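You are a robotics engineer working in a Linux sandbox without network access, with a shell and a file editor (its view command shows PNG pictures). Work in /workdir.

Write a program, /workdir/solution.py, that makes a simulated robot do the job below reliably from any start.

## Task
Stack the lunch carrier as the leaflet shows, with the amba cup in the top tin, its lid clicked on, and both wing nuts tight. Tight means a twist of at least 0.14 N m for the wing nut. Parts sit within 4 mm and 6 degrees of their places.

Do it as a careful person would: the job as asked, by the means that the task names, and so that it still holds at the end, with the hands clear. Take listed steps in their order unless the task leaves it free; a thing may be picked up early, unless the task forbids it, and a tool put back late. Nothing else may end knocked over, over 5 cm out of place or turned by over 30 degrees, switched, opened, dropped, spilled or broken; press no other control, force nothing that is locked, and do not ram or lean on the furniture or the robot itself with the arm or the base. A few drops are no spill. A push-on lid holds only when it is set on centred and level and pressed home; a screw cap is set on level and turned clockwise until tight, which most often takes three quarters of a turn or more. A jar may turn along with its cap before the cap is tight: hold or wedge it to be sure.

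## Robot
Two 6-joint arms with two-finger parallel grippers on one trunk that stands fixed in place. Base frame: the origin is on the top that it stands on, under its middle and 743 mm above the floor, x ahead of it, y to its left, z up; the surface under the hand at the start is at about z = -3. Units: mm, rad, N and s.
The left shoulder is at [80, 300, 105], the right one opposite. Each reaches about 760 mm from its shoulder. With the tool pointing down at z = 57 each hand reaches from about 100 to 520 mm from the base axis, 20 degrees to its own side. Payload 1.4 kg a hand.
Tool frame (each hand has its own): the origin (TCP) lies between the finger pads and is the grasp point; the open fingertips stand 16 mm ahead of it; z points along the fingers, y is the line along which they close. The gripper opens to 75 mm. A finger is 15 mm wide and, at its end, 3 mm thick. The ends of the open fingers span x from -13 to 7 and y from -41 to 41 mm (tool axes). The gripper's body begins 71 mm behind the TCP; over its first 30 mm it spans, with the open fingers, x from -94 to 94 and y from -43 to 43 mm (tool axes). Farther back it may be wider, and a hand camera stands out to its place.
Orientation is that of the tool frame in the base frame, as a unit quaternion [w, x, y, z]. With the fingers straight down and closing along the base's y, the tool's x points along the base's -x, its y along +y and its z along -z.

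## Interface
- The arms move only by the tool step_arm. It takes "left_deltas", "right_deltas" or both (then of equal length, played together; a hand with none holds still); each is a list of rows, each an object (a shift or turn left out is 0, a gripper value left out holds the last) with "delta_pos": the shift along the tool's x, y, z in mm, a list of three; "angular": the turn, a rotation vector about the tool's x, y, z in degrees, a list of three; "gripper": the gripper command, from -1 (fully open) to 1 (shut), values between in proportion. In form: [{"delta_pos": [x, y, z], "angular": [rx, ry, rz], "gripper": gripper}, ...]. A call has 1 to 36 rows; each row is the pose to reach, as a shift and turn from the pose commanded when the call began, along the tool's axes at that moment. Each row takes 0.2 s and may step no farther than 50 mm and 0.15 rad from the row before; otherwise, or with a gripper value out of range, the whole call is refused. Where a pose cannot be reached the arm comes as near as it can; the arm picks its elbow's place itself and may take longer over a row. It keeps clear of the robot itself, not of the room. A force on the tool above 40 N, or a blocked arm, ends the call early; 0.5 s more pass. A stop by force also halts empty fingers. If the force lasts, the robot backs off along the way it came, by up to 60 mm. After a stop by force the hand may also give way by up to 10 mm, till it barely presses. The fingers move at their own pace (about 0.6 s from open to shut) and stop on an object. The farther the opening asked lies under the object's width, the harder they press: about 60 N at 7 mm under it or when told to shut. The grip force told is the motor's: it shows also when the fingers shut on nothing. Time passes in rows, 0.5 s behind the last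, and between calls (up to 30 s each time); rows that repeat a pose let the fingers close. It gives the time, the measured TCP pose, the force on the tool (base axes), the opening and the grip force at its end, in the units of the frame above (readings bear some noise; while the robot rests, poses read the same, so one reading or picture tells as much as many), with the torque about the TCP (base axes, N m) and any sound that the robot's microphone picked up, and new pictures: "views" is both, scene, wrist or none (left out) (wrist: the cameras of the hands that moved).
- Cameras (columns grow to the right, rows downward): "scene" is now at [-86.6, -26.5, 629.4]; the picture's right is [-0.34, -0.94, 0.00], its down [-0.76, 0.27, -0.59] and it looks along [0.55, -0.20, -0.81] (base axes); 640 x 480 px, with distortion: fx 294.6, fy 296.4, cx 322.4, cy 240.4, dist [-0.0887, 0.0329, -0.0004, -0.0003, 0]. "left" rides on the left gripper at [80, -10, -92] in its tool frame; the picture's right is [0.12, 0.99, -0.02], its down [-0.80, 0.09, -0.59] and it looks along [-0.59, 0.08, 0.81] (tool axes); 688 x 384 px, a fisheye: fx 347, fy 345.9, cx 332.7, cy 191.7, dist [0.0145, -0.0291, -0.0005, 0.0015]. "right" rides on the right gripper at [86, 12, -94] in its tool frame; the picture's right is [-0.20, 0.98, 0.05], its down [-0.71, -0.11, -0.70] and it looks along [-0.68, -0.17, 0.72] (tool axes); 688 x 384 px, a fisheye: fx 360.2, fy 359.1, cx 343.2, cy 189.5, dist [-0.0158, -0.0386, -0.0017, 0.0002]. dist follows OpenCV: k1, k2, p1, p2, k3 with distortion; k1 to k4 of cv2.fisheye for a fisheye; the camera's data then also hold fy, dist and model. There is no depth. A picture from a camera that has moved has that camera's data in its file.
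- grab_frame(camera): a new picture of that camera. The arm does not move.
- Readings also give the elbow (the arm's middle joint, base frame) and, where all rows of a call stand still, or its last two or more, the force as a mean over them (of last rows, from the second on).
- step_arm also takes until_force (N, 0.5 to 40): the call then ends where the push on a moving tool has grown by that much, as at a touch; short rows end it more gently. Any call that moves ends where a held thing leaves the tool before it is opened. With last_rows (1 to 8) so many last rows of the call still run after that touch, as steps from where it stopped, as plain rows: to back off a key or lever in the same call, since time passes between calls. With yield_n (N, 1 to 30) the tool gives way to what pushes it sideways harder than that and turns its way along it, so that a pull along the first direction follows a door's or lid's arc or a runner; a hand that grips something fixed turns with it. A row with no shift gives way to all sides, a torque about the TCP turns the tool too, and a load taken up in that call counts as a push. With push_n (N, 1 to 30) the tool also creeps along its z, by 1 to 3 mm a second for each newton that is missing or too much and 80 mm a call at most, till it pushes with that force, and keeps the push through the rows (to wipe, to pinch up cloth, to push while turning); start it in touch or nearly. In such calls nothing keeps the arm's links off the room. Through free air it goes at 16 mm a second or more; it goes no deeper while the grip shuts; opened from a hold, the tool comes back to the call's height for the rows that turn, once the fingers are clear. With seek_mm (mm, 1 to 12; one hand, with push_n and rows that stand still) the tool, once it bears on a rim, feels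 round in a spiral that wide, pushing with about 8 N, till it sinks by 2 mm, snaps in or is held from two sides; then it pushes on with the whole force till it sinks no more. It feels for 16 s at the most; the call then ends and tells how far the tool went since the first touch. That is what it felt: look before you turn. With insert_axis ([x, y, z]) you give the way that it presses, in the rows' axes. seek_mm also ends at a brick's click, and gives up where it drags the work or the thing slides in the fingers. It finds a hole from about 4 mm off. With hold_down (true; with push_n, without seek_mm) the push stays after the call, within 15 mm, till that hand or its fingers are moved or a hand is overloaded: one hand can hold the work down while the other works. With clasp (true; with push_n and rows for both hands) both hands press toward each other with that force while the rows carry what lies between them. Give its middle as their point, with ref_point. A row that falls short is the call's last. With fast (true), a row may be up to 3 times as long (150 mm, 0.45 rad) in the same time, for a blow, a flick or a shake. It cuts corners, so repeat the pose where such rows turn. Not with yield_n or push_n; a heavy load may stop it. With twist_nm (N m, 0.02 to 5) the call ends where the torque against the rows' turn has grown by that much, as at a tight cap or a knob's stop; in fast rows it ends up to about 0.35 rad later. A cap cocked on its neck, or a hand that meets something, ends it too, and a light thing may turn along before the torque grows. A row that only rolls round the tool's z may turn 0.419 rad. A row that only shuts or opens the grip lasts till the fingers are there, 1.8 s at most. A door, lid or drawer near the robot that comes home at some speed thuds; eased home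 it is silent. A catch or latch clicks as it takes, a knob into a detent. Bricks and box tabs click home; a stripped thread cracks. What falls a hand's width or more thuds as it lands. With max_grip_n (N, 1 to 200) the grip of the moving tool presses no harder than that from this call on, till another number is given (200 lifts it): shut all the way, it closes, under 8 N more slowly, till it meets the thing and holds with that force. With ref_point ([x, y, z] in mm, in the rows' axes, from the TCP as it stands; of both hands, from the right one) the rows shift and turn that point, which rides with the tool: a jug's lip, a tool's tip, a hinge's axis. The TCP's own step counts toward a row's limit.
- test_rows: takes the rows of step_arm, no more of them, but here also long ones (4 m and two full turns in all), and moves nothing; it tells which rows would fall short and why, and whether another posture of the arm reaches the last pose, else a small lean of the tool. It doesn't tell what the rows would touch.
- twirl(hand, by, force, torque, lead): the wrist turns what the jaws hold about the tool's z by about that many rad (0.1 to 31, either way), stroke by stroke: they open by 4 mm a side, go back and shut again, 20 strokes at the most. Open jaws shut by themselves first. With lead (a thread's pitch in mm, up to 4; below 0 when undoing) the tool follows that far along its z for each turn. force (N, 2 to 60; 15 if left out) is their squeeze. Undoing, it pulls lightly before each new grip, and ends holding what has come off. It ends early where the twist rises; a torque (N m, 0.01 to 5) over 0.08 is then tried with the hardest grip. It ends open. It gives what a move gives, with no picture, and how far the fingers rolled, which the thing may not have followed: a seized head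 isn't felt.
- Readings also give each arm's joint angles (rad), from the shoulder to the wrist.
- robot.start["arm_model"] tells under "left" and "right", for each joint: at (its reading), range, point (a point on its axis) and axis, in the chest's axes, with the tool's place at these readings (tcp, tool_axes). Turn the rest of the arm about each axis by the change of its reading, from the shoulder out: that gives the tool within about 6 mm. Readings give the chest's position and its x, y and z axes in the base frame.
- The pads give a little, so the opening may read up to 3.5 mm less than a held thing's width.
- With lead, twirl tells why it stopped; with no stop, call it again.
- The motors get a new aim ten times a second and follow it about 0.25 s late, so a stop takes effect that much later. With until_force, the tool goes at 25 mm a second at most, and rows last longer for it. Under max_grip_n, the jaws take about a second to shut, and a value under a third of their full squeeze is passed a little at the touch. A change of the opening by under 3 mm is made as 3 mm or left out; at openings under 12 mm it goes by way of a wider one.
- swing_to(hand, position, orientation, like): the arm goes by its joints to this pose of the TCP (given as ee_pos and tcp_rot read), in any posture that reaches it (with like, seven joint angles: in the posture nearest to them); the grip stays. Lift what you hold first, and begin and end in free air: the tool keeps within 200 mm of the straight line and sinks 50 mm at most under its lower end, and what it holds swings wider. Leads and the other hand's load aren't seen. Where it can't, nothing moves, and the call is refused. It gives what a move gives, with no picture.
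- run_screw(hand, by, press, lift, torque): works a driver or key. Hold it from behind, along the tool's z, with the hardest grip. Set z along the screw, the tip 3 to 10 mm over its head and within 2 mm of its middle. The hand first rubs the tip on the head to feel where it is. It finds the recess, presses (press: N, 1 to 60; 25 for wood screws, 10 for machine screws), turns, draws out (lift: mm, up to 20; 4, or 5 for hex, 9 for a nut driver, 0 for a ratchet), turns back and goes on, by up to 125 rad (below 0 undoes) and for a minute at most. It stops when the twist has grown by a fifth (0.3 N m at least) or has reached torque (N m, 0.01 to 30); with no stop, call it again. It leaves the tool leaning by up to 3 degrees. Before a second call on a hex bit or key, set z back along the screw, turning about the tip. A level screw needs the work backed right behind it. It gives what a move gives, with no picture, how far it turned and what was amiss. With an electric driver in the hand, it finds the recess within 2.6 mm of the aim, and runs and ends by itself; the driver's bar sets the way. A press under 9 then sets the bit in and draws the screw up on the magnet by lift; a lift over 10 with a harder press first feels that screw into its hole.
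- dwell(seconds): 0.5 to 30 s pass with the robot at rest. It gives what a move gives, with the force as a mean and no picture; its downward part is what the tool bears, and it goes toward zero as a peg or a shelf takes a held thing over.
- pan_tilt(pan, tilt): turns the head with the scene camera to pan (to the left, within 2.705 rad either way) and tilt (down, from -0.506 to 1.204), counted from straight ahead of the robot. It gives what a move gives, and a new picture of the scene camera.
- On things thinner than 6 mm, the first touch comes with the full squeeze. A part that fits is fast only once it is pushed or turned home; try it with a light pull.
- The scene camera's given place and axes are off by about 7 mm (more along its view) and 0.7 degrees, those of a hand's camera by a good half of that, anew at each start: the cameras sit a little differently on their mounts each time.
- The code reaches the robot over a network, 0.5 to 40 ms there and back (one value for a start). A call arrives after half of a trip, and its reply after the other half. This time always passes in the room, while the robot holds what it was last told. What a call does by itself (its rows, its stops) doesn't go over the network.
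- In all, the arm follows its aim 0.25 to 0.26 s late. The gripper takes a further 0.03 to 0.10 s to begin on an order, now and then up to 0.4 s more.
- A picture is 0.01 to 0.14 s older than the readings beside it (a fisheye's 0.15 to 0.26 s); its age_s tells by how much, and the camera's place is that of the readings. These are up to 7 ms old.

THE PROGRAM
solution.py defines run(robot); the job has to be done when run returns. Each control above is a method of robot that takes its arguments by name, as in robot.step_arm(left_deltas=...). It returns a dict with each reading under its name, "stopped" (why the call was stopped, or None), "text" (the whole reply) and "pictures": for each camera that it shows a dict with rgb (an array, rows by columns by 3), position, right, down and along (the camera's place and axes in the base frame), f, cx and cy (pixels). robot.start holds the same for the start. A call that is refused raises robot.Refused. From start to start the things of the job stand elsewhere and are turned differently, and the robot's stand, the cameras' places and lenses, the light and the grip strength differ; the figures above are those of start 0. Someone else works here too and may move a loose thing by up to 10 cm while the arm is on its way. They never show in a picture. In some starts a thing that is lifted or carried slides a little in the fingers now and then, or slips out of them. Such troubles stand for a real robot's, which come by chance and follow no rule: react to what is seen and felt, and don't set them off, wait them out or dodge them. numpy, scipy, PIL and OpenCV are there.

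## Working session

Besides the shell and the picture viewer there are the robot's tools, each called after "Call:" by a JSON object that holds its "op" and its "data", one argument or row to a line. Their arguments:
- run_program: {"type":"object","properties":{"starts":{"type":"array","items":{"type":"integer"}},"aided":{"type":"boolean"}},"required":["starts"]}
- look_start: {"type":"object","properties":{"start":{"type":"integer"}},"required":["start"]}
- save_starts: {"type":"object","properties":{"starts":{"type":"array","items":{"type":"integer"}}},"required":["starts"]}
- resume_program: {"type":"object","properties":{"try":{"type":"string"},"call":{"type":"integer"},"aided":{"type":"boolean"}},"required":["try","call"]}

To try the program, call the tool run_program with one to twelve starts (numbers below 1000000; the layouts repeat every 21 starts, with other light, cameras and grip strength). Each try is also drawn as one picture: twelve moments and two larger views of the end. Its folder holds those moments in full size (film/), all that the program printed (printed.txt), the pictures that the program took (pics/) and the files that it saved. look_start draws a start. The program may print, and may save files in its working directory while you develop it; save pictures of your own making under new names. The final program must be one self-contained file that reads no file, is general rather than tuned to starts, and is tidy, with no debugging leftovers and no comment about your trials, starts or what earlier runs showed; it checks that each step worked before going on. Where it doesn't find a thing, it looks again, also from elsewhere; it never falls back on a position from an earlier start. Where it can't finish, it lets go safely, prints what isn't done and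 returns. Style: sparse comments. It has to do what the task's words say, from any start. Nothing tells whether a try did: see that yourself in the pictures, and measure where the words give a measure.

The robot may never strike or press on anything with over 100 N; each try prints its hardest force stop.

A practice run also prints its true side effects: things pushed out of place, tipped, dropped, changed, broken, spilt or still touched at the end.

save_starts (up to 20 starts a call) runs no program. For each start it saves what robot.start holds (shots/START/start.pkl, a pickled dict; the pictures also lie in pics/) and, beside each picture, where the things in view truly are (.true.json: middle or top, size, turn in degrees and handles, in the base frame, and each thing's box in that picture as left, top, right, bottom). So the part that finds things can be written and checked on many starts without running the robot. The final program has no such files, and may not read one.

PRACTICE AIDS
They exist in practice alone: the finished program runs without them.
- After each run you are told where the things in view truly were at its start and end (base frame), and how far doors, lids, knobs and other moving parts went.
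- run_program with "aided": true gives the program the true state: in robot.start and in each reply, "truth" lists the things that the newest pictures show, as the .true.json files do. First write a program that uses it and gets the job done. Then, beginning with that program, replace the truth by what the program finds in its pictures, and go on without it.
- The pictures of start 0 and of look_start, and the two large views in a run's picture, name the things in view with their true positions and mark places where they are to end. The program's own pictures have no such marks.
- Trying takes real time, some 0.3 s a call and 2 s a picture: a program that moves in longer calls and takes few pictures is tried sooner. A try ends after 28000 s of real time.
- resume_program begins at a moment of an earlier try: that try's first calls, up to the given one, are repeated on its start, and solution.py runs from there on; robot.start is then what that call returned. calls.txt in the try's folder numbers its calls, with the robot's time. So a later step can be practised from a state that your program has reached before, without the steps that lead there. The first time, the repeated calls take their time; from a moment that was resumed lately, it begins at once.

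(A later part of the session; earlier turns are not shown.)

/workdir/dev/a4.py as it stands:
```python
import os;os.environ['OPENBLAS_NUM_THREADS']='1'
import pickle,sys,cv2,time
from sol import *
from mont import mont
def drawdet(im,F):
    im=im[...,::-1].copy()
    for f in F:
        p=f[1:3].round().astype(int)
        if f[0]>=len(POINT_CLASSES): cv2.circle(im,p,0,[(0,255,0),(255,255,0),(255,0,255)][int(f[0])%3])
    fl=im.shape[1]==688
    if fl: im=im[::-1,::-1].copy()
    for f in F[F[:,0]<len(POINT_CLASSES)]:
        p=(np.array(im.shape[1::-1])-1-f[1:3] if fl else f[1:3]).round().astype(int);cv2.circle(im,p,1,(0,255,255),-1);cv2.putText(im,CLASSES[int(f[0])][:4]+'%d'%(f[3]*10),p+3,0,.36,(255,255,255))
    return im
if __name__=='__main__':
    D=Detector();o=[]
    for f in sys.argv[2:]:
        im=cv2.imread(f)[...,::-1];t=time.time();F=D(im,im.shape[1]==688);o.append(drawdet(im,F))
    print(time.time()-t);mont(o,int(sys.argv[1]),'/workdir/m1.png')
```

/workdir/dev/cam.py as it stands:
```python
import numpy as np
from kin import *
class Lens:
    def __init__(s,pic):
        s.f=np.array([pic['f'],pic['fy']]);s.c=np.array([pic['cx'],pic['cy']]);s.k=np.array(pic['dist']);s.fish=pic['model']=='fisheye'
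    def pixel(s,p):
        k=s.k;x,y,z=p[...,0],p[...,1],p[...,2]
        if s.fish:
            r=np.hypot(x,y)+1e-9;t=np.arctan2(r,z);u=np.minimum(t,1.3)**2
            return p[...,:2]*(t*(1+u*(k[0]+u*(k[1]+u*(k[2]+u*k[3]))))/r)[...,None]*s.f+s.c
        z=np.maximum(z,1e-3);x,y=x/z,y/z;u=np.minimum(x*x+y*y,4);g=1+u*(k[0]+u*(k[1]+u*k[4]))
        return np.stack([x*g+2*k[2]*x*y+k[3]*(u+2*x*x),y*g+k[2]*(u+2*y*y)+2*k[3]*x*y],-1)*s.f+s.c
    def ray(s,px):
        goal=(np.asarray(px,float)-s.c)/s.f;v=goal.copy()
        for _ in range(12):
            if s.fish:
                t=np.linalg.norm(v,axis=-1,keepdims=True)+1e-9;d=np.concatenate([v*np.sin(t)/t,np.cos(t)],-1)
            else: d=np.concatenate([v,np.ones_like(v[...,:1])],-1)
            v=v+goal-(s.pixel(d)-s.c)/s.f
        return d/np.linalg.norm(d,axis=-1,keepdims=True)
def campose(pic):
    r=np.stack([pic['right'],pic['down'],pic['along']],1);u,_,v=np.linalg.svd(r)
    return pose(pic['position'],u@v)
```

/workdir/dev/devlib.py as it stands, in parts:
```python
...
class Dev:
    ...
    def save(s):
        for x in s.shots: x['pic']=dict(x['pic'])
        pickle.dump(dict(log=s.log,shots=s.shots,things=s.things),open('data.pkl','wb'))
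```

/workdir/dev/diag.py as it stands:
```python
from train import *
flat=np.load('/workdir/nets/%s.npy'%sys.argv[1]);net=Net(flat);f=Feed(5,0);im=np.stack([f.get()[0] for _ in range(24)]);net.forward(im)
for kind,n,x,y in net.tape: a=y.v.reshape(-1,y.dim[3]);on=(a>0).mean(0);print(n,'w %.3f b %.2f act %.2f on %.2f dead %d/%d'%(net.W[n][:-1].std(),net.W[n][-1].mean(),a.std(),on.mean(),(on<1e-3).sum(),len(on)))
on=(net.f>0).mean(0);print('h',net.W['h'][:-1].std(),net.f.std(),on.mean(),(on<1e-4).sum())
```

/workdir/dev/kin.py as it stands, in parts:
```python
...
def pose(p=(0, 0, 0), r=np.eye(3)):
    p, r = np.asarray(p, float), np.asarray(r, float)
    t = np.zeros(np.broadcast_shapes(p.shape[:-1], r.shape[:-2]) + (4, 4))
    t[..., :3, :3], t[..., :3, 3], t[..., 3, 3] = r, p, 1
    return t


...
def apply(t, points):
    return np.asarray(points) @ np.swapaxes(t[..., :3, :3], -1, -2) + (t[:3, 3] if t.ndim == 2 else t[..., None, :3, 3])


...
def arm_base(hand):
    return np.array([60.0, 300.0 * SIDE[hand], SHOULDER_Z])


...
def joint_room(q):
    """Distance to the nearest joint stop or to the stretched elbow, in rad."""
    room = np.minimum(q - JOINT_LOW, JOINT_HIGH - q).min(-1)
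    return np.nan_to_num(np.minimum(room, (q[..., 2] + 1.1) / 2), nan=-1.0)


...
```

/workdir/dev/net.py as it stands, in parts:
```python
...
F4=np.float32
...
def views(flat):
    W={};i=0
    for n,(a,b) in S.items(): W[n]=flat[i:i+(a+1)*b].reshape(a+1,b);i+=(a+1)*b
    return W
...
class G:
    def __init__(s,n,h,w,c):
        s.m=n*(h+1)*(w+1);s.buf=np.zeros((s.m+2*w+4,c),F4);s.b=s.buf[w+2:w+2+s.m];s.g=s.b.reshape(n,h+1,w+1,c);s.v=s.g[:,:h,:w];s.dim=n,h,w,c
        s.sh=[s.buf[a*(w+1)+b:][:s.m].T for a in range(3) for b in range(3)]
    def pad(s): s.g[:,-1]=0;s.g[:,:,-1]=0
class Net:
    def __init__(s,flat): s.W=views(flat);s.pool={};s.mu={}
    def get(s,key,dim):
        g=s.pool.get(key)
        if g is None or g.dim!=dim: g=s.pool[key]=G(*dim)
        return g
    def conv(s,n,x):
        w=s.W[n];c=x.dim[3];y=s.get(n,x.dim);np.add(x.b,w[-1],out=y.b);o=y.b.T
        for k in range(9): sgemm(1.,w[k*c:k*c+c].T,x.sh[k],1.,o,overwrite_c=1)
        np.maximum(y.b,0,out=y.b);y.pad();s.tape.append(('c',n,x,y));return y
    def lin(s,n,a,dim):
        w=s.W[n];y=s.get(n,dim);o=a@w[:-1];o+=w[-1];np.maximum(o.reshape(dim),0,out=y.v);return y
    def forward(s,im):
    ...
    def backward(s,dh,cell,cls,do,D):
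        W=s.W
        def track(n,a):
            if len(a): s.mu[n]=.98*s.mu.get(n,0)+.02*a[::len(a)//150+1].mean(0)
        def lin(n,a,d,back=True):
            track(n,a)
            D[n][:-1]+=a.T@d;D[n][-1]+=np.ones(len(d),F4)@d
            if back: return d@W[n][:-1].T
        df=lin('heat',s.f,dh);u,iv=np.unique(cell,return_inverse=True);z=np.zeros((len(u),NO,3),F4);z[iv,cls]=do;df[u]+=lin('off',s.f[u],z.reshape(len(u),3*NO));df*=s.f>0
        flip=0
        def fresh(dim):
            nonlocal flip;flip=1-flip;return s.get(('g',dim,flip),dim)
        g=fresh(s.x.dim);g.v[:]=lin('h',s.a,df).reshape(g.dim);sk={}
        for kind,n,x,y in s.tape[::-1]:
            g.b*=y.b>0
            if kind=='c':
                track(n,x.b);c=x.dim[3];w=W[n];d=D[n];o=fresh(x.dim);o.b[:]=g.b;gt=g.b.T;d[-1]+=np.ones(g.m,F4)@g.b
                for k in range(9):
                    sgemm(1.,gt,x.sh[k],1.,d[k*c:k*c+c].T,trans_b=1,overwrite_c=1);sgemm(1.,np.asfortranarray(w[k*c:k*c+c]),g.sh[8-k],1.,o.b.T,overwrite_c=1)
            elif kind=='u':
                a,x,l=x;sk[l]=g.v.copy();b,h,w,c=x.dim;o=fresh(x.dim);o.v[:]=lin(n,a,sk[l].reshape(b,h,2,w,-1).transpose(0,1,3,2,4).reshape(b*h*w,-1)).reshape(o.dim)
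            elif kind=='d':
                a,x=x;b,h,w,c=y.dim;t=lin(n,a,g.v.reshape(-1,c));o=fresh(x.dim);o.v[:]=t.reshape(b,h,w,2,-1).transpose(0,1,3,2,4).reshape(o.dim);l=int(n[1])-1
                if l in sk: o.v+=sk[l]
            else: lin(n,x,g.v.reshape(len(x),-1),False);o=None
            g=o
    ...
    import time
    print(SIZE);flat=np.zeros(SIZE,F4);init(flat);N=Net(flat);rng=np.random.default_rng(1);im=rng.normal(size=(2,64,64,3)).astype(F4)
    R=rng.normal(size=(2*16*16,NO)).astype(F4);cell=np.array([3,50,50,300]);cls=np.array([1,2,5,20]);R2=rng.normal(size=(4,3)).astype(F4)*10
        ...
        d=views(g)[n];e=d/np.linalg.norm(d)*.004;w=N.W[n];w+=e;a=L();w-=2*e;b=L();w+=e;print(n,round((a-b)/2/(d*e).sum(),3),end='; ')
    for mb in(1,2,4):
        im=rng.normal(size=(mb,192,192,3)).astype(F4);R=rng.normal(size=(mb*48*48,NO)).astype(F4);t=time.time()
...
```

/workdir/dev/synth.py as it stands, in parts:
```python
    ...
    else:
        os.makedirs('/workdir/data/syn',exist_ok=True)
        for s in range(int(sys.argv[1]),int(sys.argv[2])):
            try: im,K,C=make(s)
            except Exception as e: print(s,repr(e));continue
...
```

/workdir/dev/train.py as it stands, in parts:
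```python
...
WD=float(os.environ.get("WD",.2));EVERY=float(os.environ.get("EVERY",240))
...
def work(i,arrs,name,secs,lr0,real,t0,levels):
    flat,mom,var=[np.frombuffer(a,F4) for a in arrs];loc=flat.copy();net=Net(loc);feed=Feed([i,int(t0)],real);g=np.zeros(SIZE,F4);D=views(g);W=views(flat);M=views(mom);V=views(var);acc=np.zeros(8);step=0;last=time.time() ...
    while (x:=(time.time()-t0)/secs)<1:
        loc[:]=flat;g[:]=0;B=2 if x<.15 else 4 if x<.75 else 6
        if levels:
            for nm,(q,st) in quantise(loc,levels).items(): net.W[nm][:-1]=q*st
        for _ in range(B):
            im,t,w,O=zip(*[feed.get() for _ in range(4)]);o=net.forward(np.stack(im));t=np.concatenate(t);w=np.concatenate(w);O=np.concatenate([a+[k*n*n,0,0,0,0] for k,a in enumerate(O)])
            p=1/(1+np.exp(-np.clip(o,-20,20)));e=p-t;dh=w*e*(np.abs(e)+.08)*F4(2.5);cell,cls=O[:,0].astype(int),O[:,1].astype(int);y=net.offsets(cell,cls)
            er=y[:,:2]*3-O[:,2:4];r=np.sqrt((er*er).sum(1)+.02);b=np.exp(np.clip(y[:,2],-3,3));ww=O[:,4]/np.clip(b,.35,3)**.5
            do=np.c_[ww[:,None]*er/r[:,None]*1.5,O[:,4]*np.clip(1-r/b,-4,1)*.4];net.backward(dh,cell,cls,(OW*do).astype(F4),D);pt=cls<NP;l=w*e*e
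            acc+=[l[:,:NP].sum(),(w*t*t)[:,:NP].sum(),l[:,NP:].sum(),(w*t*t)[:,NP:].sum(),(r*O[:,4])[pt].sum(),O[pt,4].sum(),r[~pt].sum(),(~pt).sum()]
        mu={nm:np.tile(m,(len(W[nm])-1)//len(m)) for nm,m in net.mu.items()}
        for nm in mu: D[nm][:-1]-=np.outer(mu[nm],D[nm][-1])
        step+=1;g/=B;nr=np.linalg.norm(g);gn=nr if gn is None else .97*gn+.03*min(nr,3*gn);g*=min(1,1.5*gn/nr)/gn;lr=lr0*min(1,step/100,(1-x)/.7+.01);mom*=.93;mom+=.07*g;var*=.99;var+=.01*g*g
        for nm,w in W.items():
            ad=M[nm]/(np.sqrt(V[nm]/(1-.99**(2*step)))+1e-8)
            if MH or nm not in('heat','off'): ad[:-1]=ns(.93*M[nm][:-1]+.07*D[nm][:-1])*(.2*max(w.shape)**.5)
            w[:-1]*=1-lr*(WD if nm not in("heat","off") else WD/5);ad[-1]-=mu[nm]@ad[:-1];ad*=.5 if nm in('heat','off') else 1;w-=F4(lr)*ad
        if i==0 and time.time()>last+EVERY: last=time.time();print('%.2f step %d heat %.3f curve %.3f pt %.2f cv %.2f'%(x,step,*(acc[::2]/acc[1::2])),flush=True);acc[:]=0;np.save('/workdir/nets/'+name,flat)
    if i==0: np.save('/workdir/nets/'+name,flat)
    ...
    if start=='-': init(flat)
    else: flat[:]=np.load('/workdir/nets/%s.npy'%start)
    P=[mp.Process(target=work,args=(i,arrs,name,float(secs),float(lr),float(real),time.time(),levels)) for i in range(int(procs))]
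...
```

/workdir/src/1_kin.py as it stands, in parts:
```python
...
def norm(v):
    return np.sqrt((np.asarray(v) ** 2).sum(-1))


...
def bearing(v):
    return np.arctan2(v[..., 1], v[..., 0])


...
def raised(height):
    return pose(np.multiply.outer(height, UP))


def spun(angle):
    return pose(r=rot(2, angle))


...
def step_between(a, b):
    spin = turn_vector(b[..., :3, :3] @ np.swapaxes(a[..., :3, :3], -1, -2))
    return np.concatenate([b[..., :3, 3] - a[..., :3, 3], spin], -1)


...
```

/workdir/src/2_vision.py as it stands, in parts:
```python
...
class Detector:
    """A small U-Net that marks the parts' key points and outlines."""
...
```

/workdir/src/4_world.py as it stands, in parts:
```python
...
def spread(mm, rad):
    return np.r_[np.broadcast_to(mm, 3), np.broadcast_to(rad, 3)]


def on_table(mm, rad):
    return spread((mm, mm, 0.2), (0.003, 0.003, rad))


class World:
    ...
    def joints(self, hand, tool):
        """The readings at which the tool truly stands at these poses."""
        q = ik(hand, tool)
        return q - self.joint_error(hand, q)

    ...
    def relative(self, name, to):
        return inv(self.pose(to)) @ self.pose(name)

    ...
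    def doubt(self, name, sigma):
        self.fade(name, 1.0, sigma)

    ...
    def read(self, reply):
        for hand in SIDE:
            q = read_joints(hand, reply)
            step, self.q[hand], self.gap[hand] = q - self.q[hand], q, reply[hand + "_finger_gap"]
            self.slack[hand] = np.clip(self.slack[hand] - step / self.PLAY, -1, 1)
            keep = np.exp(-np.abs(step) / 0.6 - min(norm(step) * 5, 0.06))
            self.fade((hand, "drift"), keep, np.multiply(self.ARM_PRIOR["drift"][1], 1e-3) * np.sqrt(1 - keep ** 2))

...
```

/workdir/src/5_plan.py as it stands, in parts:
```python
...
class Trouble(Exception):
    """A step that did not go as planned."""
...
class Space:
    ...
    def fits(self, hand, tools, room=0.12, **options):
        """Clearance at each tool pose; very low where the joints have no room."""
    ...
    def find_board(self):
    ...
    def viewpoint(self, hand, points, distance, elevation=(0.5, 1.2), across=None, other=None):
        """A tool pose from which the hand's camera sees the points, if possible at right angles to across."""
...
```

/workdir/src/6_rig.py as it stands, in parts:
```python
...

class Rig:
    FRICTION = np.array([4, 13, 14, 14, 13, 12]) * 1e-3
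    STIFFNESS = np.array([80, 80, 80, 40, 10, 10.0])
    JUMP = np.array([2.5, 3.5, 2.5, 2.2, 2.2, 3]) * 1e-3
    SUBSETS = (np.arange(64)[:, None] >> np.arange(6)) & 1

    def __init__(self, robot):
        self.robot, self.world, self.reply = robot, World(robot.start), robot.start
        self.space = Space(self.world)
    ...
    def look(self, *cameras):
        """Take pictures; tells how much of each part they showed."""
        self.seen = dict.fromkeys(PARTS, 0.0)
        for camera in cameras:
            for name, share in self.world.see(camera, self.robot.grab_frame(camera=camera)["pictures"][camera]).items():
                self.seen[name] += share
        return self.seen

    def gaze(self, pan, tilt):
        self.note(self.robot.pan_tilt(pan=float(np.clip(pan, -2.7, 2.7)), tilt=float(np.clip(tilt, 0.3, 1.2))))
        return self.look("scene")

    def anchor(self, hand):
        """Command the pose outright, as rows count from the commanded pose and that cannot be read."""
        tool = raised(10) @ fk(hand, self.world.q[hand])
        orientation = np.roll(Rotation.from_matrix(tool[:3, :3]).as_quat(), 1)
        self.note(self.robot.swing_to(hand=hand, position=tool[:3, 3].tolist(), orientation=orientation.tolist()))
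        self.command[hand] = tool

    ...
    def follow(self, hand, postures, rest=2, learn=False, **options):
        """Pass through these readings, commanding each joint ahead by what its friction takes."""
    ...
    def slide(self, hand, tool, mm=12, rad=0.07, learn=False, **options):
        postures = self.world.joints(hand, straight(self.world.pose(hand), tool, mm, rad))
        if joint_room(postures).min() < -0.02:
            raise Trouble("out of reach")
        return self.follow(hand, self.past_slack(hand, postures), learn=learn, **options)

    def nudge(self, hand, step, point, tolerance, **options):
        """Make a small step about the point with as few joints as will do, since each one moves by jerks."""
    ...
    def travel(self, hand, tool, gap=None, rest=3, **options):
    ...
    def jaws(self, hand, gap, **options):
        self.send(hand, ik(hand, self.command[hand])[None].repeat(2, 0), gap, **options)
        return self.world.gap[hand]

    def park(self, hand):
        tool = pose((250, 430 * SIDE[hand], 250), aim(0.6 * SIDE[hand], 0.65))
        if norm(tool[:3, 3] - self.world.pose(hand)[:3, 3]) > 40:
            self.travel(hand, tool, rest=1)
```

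View /workdir/m1.png

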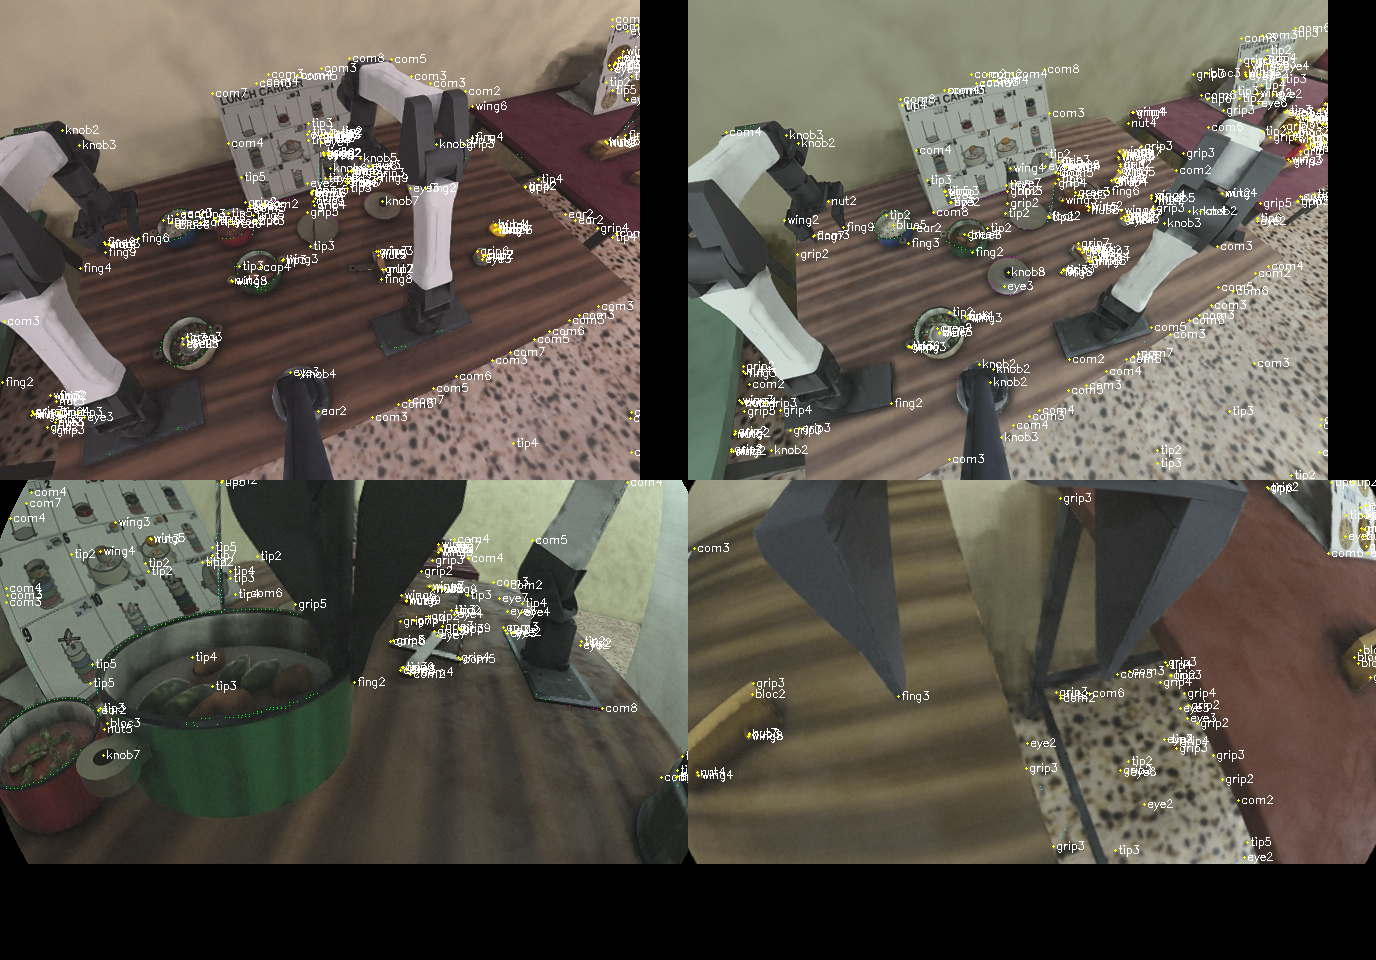

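```bash
cd /workdir; mv data /tmp/data; mkdir -p nets /tmp/data/real; cd /tmp/data/syn; for f in *.lab; do [ -f ${f%.lab}.npy ] || rm $f; done; ls *.lab | wc -l; cd /workdir/dev; sed -i 's#/workdir/data#/tmp/data#g' synth.py train.py; sed -i "s#            try: im,K,C=make(s)#            if os.path.exists(f'/tmp/data/syn/{s}.lab'): continue\n            try: im,K,C=make(s)#" synth.py; rm d1 d2
cat > unpack.py <<'E'
import sys,numpy as np
from sol import Detector
np.save('/workdir/nets/'+sys.argv[1],np.concatenate([np.r_[w,b[None]].ravel() for w,b in Detector().layers]).astype(np.float32))
E
python3 unpack.py a; python3 diag.py a; python3 a4.py 2 ../shots/0/pics/000_scene.png ../shots/3/pics/000_scene.png ../shots/2/pics/000_left.png ../shots/7/pics/000_right.png
```

```text
2318
in w 0.323 b 1.37 act 2.50 on 0.63 dead 0/20
e00 w 0.242 b -1.31 act 13.25 on 0.50 dead 1/20
d1 w 0.222 b -14.76 act 34.49 on 0.39 dead 8/40
e10 w 0.156 b -183.30 act 86.96 on 0.37 dead 0/40
e11 w 0.105 b 203.62 act 244.17 on 0.65 dead 0/40
d2 w 0.105 b -337.19 act 184.42 on 0.40 dead 0/56
e20 w 0.081 b 72.39 act 364.83 on 0.67 dead 0/56
e21 w 0.070 b 1398.40 act 820.57 on 0.77 dead 0/56
d3 w 0.069 b -291.36 act 1023.16 on 0.45 dead 0/56
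e30 w 0.065 b 888.55 act 2048.04 on 0.69 dead 0/56
e31 w 0.052 b 4579.36 act 3572.89 on 0.75 dead 0/56
d4 w 0.055 b 3109.52 act 4409.65 on 0.57 dead 0/48
e40 w 0.052 b 2892.30 act 8364.94 on 0.55 dead 0/48
u3 w 0.047 b 662.29 act 3985.64 on 0.82 dead 0/56
f30 w 0.044 b 3244.50 act 5661.74 on 0.63 dead 0/56
u2 w 0.032 b -142.48 act 1381.03 on 0.58 dead 0/56
f20 w 0.047 b 1614.18 act 1420.78 on 0.51 dead 0/56
u1 w 0.037 b 49.10 act 323.08 on 0.66 dead 0/40
f10 w 0.043 b 392.65 act 365.42 on 0.73 dead 0/40
f11 w 0.042 b 438.18 act 549.10 on 0.90 dead 0/40
h 0.021748764 28.234734 0.5640175148292823 3
0.0693967342376709
```

View /workdir/m1.png

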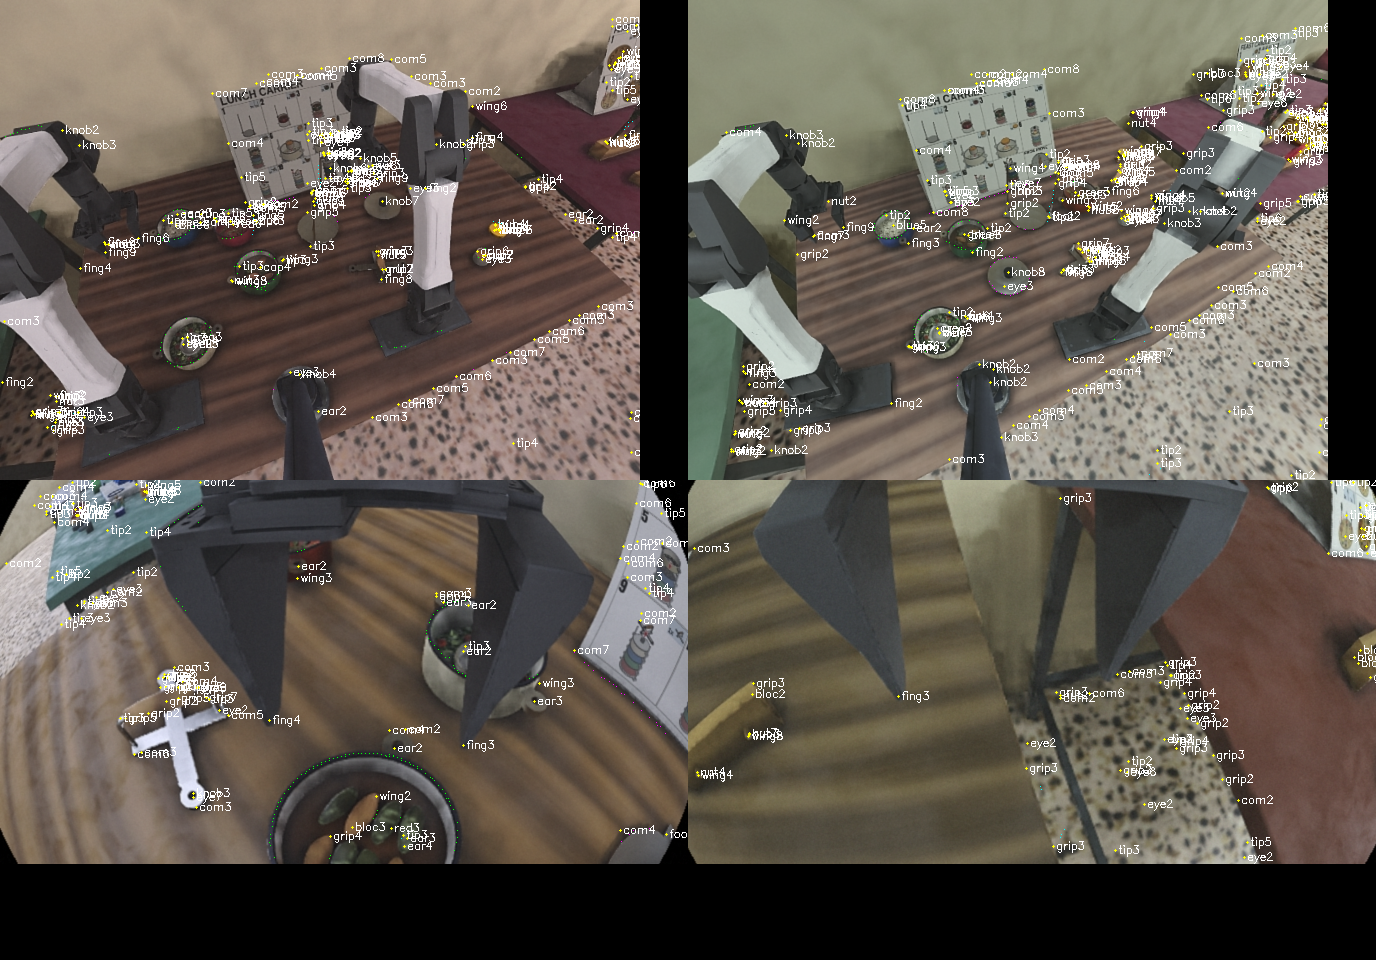

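```bash
cd /workdir/dev; python3 - <<'E'
s=open('net.py').read()
s=s.replace("""        def track(n,a):
            if len(a): s.mu[n]=.98*s.mu.get(n,0)+.02*a[::len(a)//150+1].mean(0)
""","").replace("            track(n,a)\n","").replace("track(n,x.b);","")
s=s.replace("def __init__(s,flat): s.W=views(flat);s.pool={};s.mu={}","""def __init__(s,flat,bn=False): s.W=views(flat);s.pool={};s.bn=bn;s.st={};s.run={}
    def act(s,n,y):
        y.pad()
        if s.bn:
            b,h,w,c=y.dim;cnt=b*h*w;z=s.get('z'+n,y.dim);Y=y.b.reshape(-1,(w+1)*c);Z=z.b.reshape(Y.shape);m=(np.ones(len(Y),F4)@Y).reshape(-1,c).sum(0)/cnt
            v=np.maximum(np.einsum('ij,ij->j',Y,Y).reshape(-1,c).sum(0)/cnt-m*m,0);r=1/np.sqrt(v+1e-3);np.subtract(Y,np.tile(m,w+1),out=Z);np.multiply(Z,np.tile(r,w+1),out=Y);Y+=np.tile(s.W[n][-1],w+1);y.pad()
            s.st[n]=r,z;new=np.array([m,v,s.W[n][-1]]);s.run[n]=.99*s.run.get(n,new)+.01*new
        np.maximum(y.b,0,out=y.b);return y
    def unact(s,n,g):
        r,z=s.st[n];b,h,w,c=g.dim;cnt=b*h*w;Y=g.b.reshape(-1,(w+1)*c);Z=z.b.reshape(Y.shape);m=(np.ones(len(Y),F4)@Y).reshape(-1,c).sum(0)
        Z*=np.tile(np.einsum('ij,ij->j',Y,Z).reshape(-1,c).sum(0)*r*r/cnt,w+1);Y-=Z;Y-=np.tile(m/cnt,w+1);Y*=np.tile(r,w+1);g.pad();return m
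    def folded(s):
        flat=np.concatenate([w.ravel() for w in s.W.values()]);W=views(flat)
        for n,(m,v,b) in s.run.items():
            w=W[n];r=1/np.sqrt(v+1e-3);c=len(r);w[:-1]*=r;w[-1]+=(b-m)*r
            if n[0] in'ef': w[4*c:5*c]+=np.diag(r-1)
        return flat""")
s=s.replace("np.maximum(y.b,0,out=y.b);y.pad();s.tape.append(('c'","s.act(n,y);s.tape.append(('c'")
s=s.replace("o=a@w[:-1];o+=w[-1];np.maximum(o.reshape(dim),0,out=y.v);return y","o=a@w[:-1];np.add(o.reshape(dim),w[-1],out=y.v);return s.act(n,y)")
s=s.replace("            g.b*=y.b>0\n","            g.b*=y.b>0\n            if s.bn and kind!='u': D[n][-1]+=s.unact(n,g)\n")
s=s.replace("N=Net(flat);","N=Net(flat,True);").replace("for mb in(1,2,4)","for mb in(4,8)")
open('net.py','w').write(s)
s=open('train.py').read()
s=s.replace("""mu={nm:np.tile(m,(len(W[nm])-1)//len(m)) for nm,m in net.mu.items()}
        for nm in mu: D[nm][:-1]-=np.outer(mu[nm],D[nm][-1])
        ""","").replace("ad[-1]-=mu[nm]@ad[:-1];ad*=.5 if nm in('heat','off') else 1;","ad[-1]*=2 if BN else .5;ad*=HL if nm in('heat','off','h') else 1;")
s=s.replace("net=Net(loc)","net=Net(loc,BN)").replace("N=192;","BN=int(os.environ.get('BN',0));HL=float(os.environ.get('HL',1));MB=8 if BN else 4\nN=192;",1)
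s=s.replace("for _ in range(B):","for _ in range(B*4//MB):").replace("for _ in range(4)])","for _ in range(MB)])").replace('WD if nm not in("heat","off") else WD/5','WD if nm not in("heat","off","h") else WD/5')
s=s.replace("np.save('/workdir/nets/'+name,flat)","np.save('/workdir/nets/'+name+'_raw',flat);np.save('/workdir/nets/'+name,net.folded() if BN else flat)")
s=s.replace("    else: flat[:]=np.load","    else: flat[:]=np.load")
open('train.py','w').write(s)
E
OPENBLAS_NUM_THREADS=1 python3 net.py
(BN=1 EVERY=70 WD=.2 OW=3 HL=1 python3 train.py t3 - 430 3e-3 0 1 > t1.log &  BN=1 EVERY=70 WD=.2 HL=2 OW=3 python3 train.py t4 - 430 7e-3 0 1 > t2.log; wait); cat t1.log t2.log; python3 diag.py t4 | tail -5
```

```text
333372
in 1.001; e00 0.999; d1 1.001; e10 1.001; e11 0.998; d2 0.999; e20 0.998; e21 0.999; d3 0.988; e30 0.998; e31 1.0; d4 0.999; e40 1.002; u3 0.999; f30 0.996; u2 1.0; f20 0.998; u1 1.0; f10 1.0; f11 1.0; h 1.001; heat 1.0; off 1.0; 4 0.021682605147361755
8 0.020796339213848113
0.16 step 307 heat 1.110 curve 0.885 pt 2.94 cv 1.39
0.33 step 470 heat 1.032 curve 0.724 pt 2.74 cv 1.14
0.49 step 630 heat 0.983 curve 0.622 pt 2.64 cv 1.06
0.65 step 796 heat 0.950 curve 0.563 pt 2.58 cv 1.03
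0.82 step 941 heat 0.929 curve 0.536 pt 2.57 cv 1.00
0.98 step 1052 heat 0.899 curve 0.512 pt 2.52 cv 0.97
0.16 step 308 heat 1.109 curve 0.904 pt 3.01 cv 1.45
0.33 step 471 heat 1.027 curve 0.721 pt 2.81 cv 1.22
0.49 step 631 heat 0.982 curve 0.623 pt 2.72 cv 1.13
0.65 step 795 heat 0.946 curve 0.557 pt 2.64 cv 1.08
0.82 step 941 heat 0.918 curve 0.525 pt 2.60 cv 1.02
0.98 step 1051 heat 0.886 curve 0.489 pt 2.53 cv 0.98
f20 w 0.047 b 0.15 act 0.61 on 0.47 dead 0/56
u1 w 0.090 b 0.06 act 0.74 on 0.66 dead 0/40
f10 w 0.051 b 0.90 act 0.80 on 0.65 dead 0/40
f11 w 0.049 b 0.88 act 0.61 on 0.58 dead 0/40
h 0.19846319 0.8226678 0.564532470703125 3
```

```bash
cd /workdir/dev; rm ../nets/*; nohup python3 synth.py 0 9000 > /workdir/syn1.log 2>&1 &
cd /workdir/dev; WD=.3 OW=2.5 EVERY=380 nohup nice -n 5 python3 train.py a - 4600 2.2e-3 0 2 > ../train_a.log 2>&1 &
sleep 575
```

```text
(no output)
```

```bash
cd /workdir/dev; sleep 572; cat ../train_a.log; python3 diag.py a | awk 'NR%3==0'
```

```text
0.08 step 914 heat 1.024 curve 0.758 pt 2.70 cv 1.28
0.17 step 1748 heat 0.786 curve 0.485 pt 2.18 cv 1.03
0.25 step 2209 heat 0.702 curve 0.412 pt 2.03 cv 0.96
d1 w 0.067 b 0.04 act 0.06 on 0.50 dead 0/40
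d2 w 0.057 b 0.00 act 0.08 on 0.39 dead 0/56
d3 w 0.052 b -0.02 act 0.11 on 0.27 dead 0/56
d4 w 0.051 b -0.03 act 0.16 on 0.31 dead 3/48
f30 w 0.056 b -0.01 act 0.31 on 0.41 dead 0/56
u1 w 0.056 b 0.03 act 0.16 on 0.57 dead 0/40
h 0.19132425 1.5888833 0.637217429832176 0
```

```bash
cd /workdir/dev; cat > a5.py <<'E'
from sol import *
H=np.radians(np.arange(-180,180,6))
for z,rs,ls in((212,(220,280,340,400,460),(-60,-50,-40,25,32,40,48,56)),(5,(200,280,360,440,520),(-40,40))):
  for r in rs:
    print('z',z,'r',r)
    for l in ls:
        T=pose(arm_base('left')*[1,1,0]+[r,0,z],aim(H,np.radians(l)))@pose([0,0,-10]);ro=joint_room(ik('left',T))
        print('%4d '%l+''.join('#' if x>.15 else '+' if x>.05 else '.' if i%15 else '|' for i,x in enumerate(ro)))
E
python3 a5.py
```

```text
z 212 r 220
 -60 |....+#+.......|..............|..............|.......+#+....
 -50 |....+#+.......|..............|..............|.......+#+....
 -40 |.....++.......|..............|..............|.......++.....
  25 |..............|.......+++#########+++.......|..............
  32 |..............|......++#############++......|..............
  40 |..............|.....++###############++.....|..............
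  48 |..............|......+######+++######+......|..............
  56 |..............|......+###+++.|.+++###+......|..............
z 212 r 280
 -60 |......+##+....|..............|..............|....+##+......
 -50 |......+##+....|..............|..............|....+##+......
 -40 |......+##+....|..............|..............|....+##+......
  25 |..............|.....+++#############+++.....|..............
  32 |..............|.....+#################+.....|..............
  40 |..............|....+###################+....|..............
  48 |..............|....+###################+....|..............
  56 |..............|....+###################+....|..............
z 212 r 340
 -60 |.......+##+...|..............|..............|...+##+.......
 -50 |.......+##+...|..............|..............|...+##+.......
 -40 |.......+##+...|..............|..............|...+##+.......
  25 |..............|......++#############++......|..............
  32 |..............|....++#################++....|..............
  40 |..............|....+###################+....|..............
  48 |..............|...+#####################+...|..............
  56 |..............|...+#####################+...|..............
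z 212 r 400
 -60 |........+##...|..............|..............|...##+........
 -50 |........##+...|..............|..............|...+##........
 -40 |........+#+...|..............|..............|...+#+........
  25 |..............|.......+++#########+++.......|..............
  32 |..............|.....++###############++.....|..............
  40 |..............|....+###################+....|..............
  48 |..............|....#####################....|..............
  56 |..............|...+#####################+...|..............
z 212 r 460
 -60 |.........##...|..............|..............|...##.........
 -50 |........+#+...|..............|..............|...+#+........
 -40 |........+#....|..............|..............|....#+........
  25 |..............|..............|..............|..............
  32 |..............|........+###########+........|..............
  40 |..............|.....+#################+.....|..............
  48 |..............|....+###################+....|..............
  56 |..............|....#####################....|..............
z 5 r 200
 -40 |....++###################+++++++++###################++....
  40 |..............|+###########################+|..............
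z 5 r 280
 -40 |......+#############++.......|.......++#############+......
  40 |..............+#############################+..............
z 5 r 360
 -40 |.......+#########+...........|...........+#########+.......
  40 |.............+###############################+.............
z 5 r 440
 -40 |........+######+.............|.............+######+........
  40 |.............+###############################+.............
z 5 r 520
 -40 |.........###+.|..............|..............|.+###.........
  40 |..............|.+#########################+.|..............
```

```bash
cd /workdir/src; cat > 7_job.py <<'E'
# Grips

class Grip:
    """Tool poses on a part, as (way of holding, turn by which the part looks the same)."""

    def __init__(self, ways, turns, width, spare, force):
        self.place, self.axes, self.depth, self.cost = (np.array(column, float) for column in zip(*ways))
        self.turns = spun(np.arange(turns) * 2 * np.pi / turns)
        self.width, self.spare, self.force = width, spare, force

    def tools(self, scale):
        return self.turns @ (pose(self.place * scale, self.axes) @ raised(-self.depth))[:, None]


def round_grip(z, width, force):
    ways = [((0, 0, z), aim(0, lean), 11, 4 * abs(lean - 0.35)) for lean in np.arange(0.0, 0.85, 0.1)]
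    return Grip(ways, 24, width, 18, force)


TIN_GRIP = Grip([(rot(2, side * angle) @ (0, side * TIN_RADIUS, 42), aim(side * angle, lean), 10, 6 * abs(lean - 0.5))
                 for side in (1, -1) for angle in np.arange(-1.0, 1.05, 0.2) for lean in np.arange(0.35, 1.05, 0.13)],
                2, 3, 22, 200)
NUT_GRIP = Grip([((0, 0, WING_Z), rot(0, -np.pi / 2) @ aim(heading, lean), 12.5, 3 * abs(lean))
                 for heading in (np.pi / 2, -np.pi / 2) for lean in np.arange(-0.6, 0.75, 0.1)], 1, 32, 16, 40)
GRIPS = {
    "frame": Grip([((ROD_X, 0, z), aim(heading, lean), 4, abs(lean - 1.2) + z / 100) for z in (85, 130, 175)
                   for heading in (1.3, 1.6, 1.9, -1.3, -1.6, -1.9) for lean in (1.05, 1.2, 1.35)], 2, 5.6, 34, 200),
    **dict.fromkeys(TINS, TIN_GRIP), **dict.fromkeys(NUTS, NUT_GRIP),
    "cup": round_grip(20, 42, 25), "cap": round_grip(7.5, 49, 20), "lid": round_grip(23, 25, 200),
    "handle": Grip([((0, 0, GRIP_Z), aim(np.pi / 2, lean), 6, 3 * abs(lean - 0.6))
                    for lean in np.arange(0.2, 1.0, 0.1)], 2, 16, 24, 200),
}


def seat(name):
    """Where the part ends up on the frame, and how far above that it first meets its guide."""
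    top = PLATE_TOP + 3 * TIN_PITCH
    if name in TINS:
        z = PLATE_TOP + TINS.index(name) * TIN_PITCH
        return z * UP, ROD_TOP - (EAR_Z - EAR_HALF) - z
    if name in NUTS:
        return np.array([ROD_X * (1 - 2 * NUTS.index(name)), 0, ROD_TOP - 2]), 2.0
    z, entry = {"cup": (top + 6, top + 14), "cap": (top + 25.6, top + 33), "lid": (top + 43, top + 46),
                "handle": (top + 73, ROD_TOP)}[name]
    return z * UP, entry - z


# The job

class Job:
    def __init__(self, robot):
        self.rig = Rig(robot)
        self.world, self.space = self.rig.world, self.rig.space

    def opening(self, name):
        return GRIPS[name].width * self.world.scale + GRIPS[name].spare

    def upright_frame(self):
        frame = self.world.pose("frame")
        return pose((*frame[:2, 3], self.world.table), rot(2, bearing(frame[:3, 0])))

    def goal(self, name, above=0.0):
        return self.upright_frame() @ pose(seat(name)[0] * self.world.scale + above * UP)

    def sweep(self):
        for pan in (-1.15, -0.4, 0.4, 1.15):
            self.rig.gaze(pan, 0.95)
        self.space.find_board()

    def survey(self):
        self.sweep()
        for hand in SIDE:
            self.rig.anchor(hand)
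            self.rig.look(hand)
        for hand in SIDE:
            self.rig.park(hand)
        self.sweep()

    def grip_scores(self, name, hand, place, lifts=(0, 50), least=0.0, ways=slice(None)):
        """How good each grip is with the part at this place; below zero where it will not do."""
        tools = place @ GRIPS[name].tools(self.world.scale)[ways]
        away = ik(OTHER[hand], parked(OTHER[hand]))
        clear = self.space.fits(hand, tools, gap=self.opening(name), moved={name: place}, other=away)
        room = np.min([joint_room(self.world.joints(hand, raised(lift) @ tools)) for lift in lifts], 0)
        score = 20 + np.minimum(clear, 6) + 25 * np.minimum(room, 0.28) - GRIPS[name].cost[ways, None]
        return np.where((clear > least) & (room > 0.1), score, -1e3)

    def nearest_turn(self, name, hand, place, grip):
        tools = place @ GRIPS[name].turns @ grip
        return tools[norm(step_between(self.world.pose(hand), tools)[:, 3:]).argmin()]

    def pick(self, name, hand, grip):
        rig, world = self.rig, self.world
        expected = world.pose(name)
        rig.travel(hand, raised(50) @ expected @ grip, self.opening(name))
        world.doubt(name, on_table(4, 0.05))
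        for height in (50, 22, 10):
            if rig.look(hand)[name] < 0.5 and height == 50 or norm((world.pose(name) - expected)[:3, 3]) > 25:
                raise Trouble("the %s is not where it was" % name)
            if height > 10:
                rig.slide(hand, raised(22 if height == 50 else 10) @ self.nearest_turn(name, hand, world.pose(name), grip))
        rig.slide(hand, self.nearest_turn(name, hand, world.pose(name), grip), 5, learn=True)
        for _ in range(4):
            rig.look(hand)
            step = step_between(world.pose(hand) @ raised(12), self.nearest_turn(name, hand, world.pose(name), grip) @ raised(12))
            if norm(step[:3]) < 1.8:
                break
            rig.nudge(hand, step, apply(world.pose(hand), 12 * UP), spread(1, 0.03))
        gap = rig.jaws(hand, 0, max_grip_n=GRIPS[name].force)
        width = GRIPS[name].width * world.scale
        if not max(width - 6, 0.7) < gap < width + 4:
            rig.jaws(hand, self.opening(name))
            rig.slide(hand, raised(50) @ world.pose(hand))
            raise Trouble("the fingers missed the %s" % name)
        world.put(name, hand, world.relative(name, hand), spread(3, 0.06))
        rig.look(hand)
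        rig.slide(hand, raised(50) @ world.pose(hand))
        world.doubt(name, spread(1, 0.03))
        if rig.look(hand)[name] < 0.3:
            raise Trouble("the %s is not in the hand" % name)

    def best_turn(self, name, hand, place, lifts):
        """The turn of the held part at which the arm has most room at this place."""
        places = place @ GRIPS[name].turns
        tools = places @ self.world.relative(hand, name)
        room = np.min([joint_room(self.world.joints(hand, raised(lift) @ tools)) for lift in lifts], 0)
        clear = self.space.fits(hand, tools, 0.03, gap=self.opening(name), cargo=False, other=ik(OTHER[hand], parked(OTHER[hand])))
        score = np.minimum(clear, 12) + 40 * np.minimum(room, 0.3) - 1e3 * (room < 0.03)
        if score.max() < -3:
            raise Trouble("no room to set the %s down" % name)
        return GRIPS[name].turns[score.argmax()]

    def bring(self, name, hand, place, **options):
        return self.rig.slide(hand, place @ self.world.relative(hand, name), **options)

    def release(self, name, hand, parent):
        rig, world = self.rig, self.world
        world.put(name, parent, world.relative(name, parent), spread(2, 0.03))
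        rig.follow(hand, world.q[hand][None])
        rig.jaws(hand, self.opening(name) - 4)

    def set_down(self, name, hand, place):
        rig, world = self.rig, self.world
        place = place @ self.best_turn(name, hand, place, (0, 50))
        rig.travel(hand, raised(50) @ place @ world.relative(hand, name))
        for height in (10, -2):
            world.doubt(name, spread(1, 0.03))
            rig.look(hand)
            self.bring(name, hand, raised(height) @ place, mm=max(height, 4))
        self.release(name, hand, "table")
        flat = world.pose(name) @ inv(PARTS[name].rest)
        world.lay(name, flat[:3, 3], bearing(flat[:3, 0]), 4, 0.1)
        self.back_off(name, hand)
        rig.look(hand)

    def back_off(self, name, hand):
        tool = self.world.pose(hand)
        self.rig.slide(hand, tool @ raised(-50) if name == "frame" else raised(45) @ tool)

    def guides(self, name):
        """The points of a part that have to meet the frame's."""
        if name in TINS + ("handle",):
            z = EAR_Z - EAR_HALF if name in TINS else 0
            return np.array([(ROD_X, 0, z), (-ROD_X, 0, z)]) * self.world.scale
        return np.zeros((1, 3))

    def watch(self, hand, points, tools, elevation):
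        """Bring the other hand's camera to bear on the points while this hand passes through the tool poses."""
        helper, world = OTHER[hand], self.world
        eye = (tools[0] @ world.mount[hand])[:3, 3]
        view = self.space.viewpoint(helper, points, 150, elevation, points.mean(0) - eye, world.joints(hand, tools))
        self.rig.travel(helper, view, OPEN)

    def offsets(self, name, place):
        return apply(self.world.pose(name), self.guides(name)) - apply(place, self.guides(name))

    def align(self, name, hand, target, within):
        """Look and nudge until the held part's guides stand over their places; target gives the part's pose."""
        rig, world = self.rig, self.world
        centre = pose(self.guides(name).mean(0))
        tolerance = spread((0.5, 0.5, 1.5), (0.03, 0.03, 0.008 if len(self.guides(name)) > 1 else 0.2))
        for attempt in range(14):
            world.doubt(name, spread(0.15, 0.003))
            rig.look(hand, OTHER[hand])
            off = self.offsets(name, target())
            if norm(off[:, :2]).max() < within + 0.05 * attempt and np.abs(off[:, 2]).max() < 2.5:
                return
            rig.nudge(hand, step_between(world.pose(name) @ centre, target() @ centre),
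                      (world.pose(name) @ centre)[:3, 3], tolerance)

    def insert(self, name, hand):
        rig, world = self.rig, self.world
        entry = seat(name)[1] * world.scale
        spin = self.best_turn(name, hand, self.goal(name), (0, entry / 2, entry + 20))

        def target(above):
            return self.goal(name, above) @ spin

        start = entry + (50 if name == "cup" else 20)
        rig.travel(hand, target(start) @ world.relative(hand, name))
        tools = np.array([target(z) for z in (entry, start, entry / 2, 0)]) @ world.relative(hand, name)
        self.watch(hand, apply(target(entry), self.guides(name)), tools, (0.7, 1.2) if name in ("cup", "cap") else (0.25, 0.7))
        world.doubt("frame", on_table(3, 0.03))
        world.doubt(name, spread(2, 0.04))
        rig.look(hand, OTHER[hand])
        self.bring(name, hand, target(entry + 8), mm=6, learn=True)
        for _ in range(8):
            self.align(name, hand, lambda: target(entry + 4), 0.8)
            depth = min(7, entry + 2)
            self.bring(name, hand, target(entry - depth), mm=3)
            world.doubt("frame", spread((0.5, 0.5, 0.1), 0.004))
            world.doubt(name, spread(0.5, 0.02))
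            rig.look(hand, OTHER[hand])
            off = self.offsets(name, target(entry))
            if off[:, 2].max() < -min(2.5, entry / 2):
                break
            self.bring(name, hand, target(entry + 6), mm=5)
        else:
            raise Trouble("the %s does not go on" % name)
        for height in [*np.arange(entry - 25, 8, -25), 4, -2] if entry > 8 else []:
            self.bring(name, hand, target(height), mm=6)
            world.doubt("frame", spread((1, 1, 0.1), (0.005, 0.005, 0.02)))
            world.doubt(name, spread(0.5, 0.02))
            rig.look(hand, OTHER[hand])
        self.release(name, hand, "frame")
        frame = self.upright_frame()
        world.lay("frame", frame[:3, 3], bearing(frame[:3, 0]), 2, 0.02)
        rig.slide(hand, raised(30) @ world.pose(hand))
        rig.look(hand, OTHER[hand])

E
python3 - <<'E'
s=open('/workdir/src/6_rig.py').read()
s=s.replace("""        tool = pose((250, 430 * SIDE[hand], 250), aim(0.6 * SIDE[hand], 0.65))
        if norm(tool[:3, 3] - self.world.pose(hand)[:3, 3]) > 40:
            self.travel(hand, tool, rest=1)""","""        if norm((parked(hand) - self.world.pose(hand))[:3, 3]) > 40:
            self.travel(hand, parked(hand), rest=1)""")
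s=s.replace("class Rig:","""def parked(hand):
    return pose((250, 480 * SIDE[hand], 230), aim(0.75 * SIDE[hand], 0.6))


class Rig:""")
open('/workdir/src/6_rig.py','w').write(s)
E
sleep 560; cat ../train_a.log
```

```text
0.08 step 914 heat 1.024 curve 0.758 pt 2.70 cv 1.28
0.17 step 1748 heat 0.786 curve 0.485 pt 2.18 cv 1.03
0.25 step 2209 heat 0.702 curve 0.412 pt 2.03 cv 0.96
0.33 step 2607 heat 0.677 curve 0.388 pt 1.99 cv 0.93
```

```bash
sleep 578
```

```text
(no output)
```

```bash
sleep 578
```

```text
(no output)
```

```bash
sleep 578
```

```text
(no output)
```

```bash
sleep 578
```

```text
(no output)
```

```bash
sleep 570; cat /workdir/train_a.log; ls /tmp/data/syn | wc -l
```

```text
0.08 step 914 heat 1.024 curve 0.758 pt 2.70 cv 1.28
0.17 step 1748 heat 0.786 curve 0.485 pt 2.18 cv 1.03
0.25 step 2209 heat 0.702 curve 0.412 pt 2.03 cv 0.96
0.33 step 2607 heat 0.677 curve 0.388 pt 1.99 cv 0.93
0.41 step 3007 heat 0.650 curve 0.369 pt 1.96 cv 0.91
0.50 step 3499 heat 0.622 curve 0.342 pt 1.90 cv 0.88
0.58 step 4366 heat 0.598 curve 0.322 pt 1.87 cv 0.85
0.66 step 5245 heat 0.556 curve 0.289 pt 1.80 cv 0.81
0.74 step 6148 heat 0.540 curve 0.275 pt 1.77 cv 0.79
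0.83 step 6774 heat 0.510 curve 0.251 pt 1.72 cv 0.76
0.91 step 7378 heat 0.493 curve 0.235 pt 1.69 cv 0.75
0.99 step 7967 heat 0.465 curve 0.221 pt 1.63 cv 0.73
18000
```

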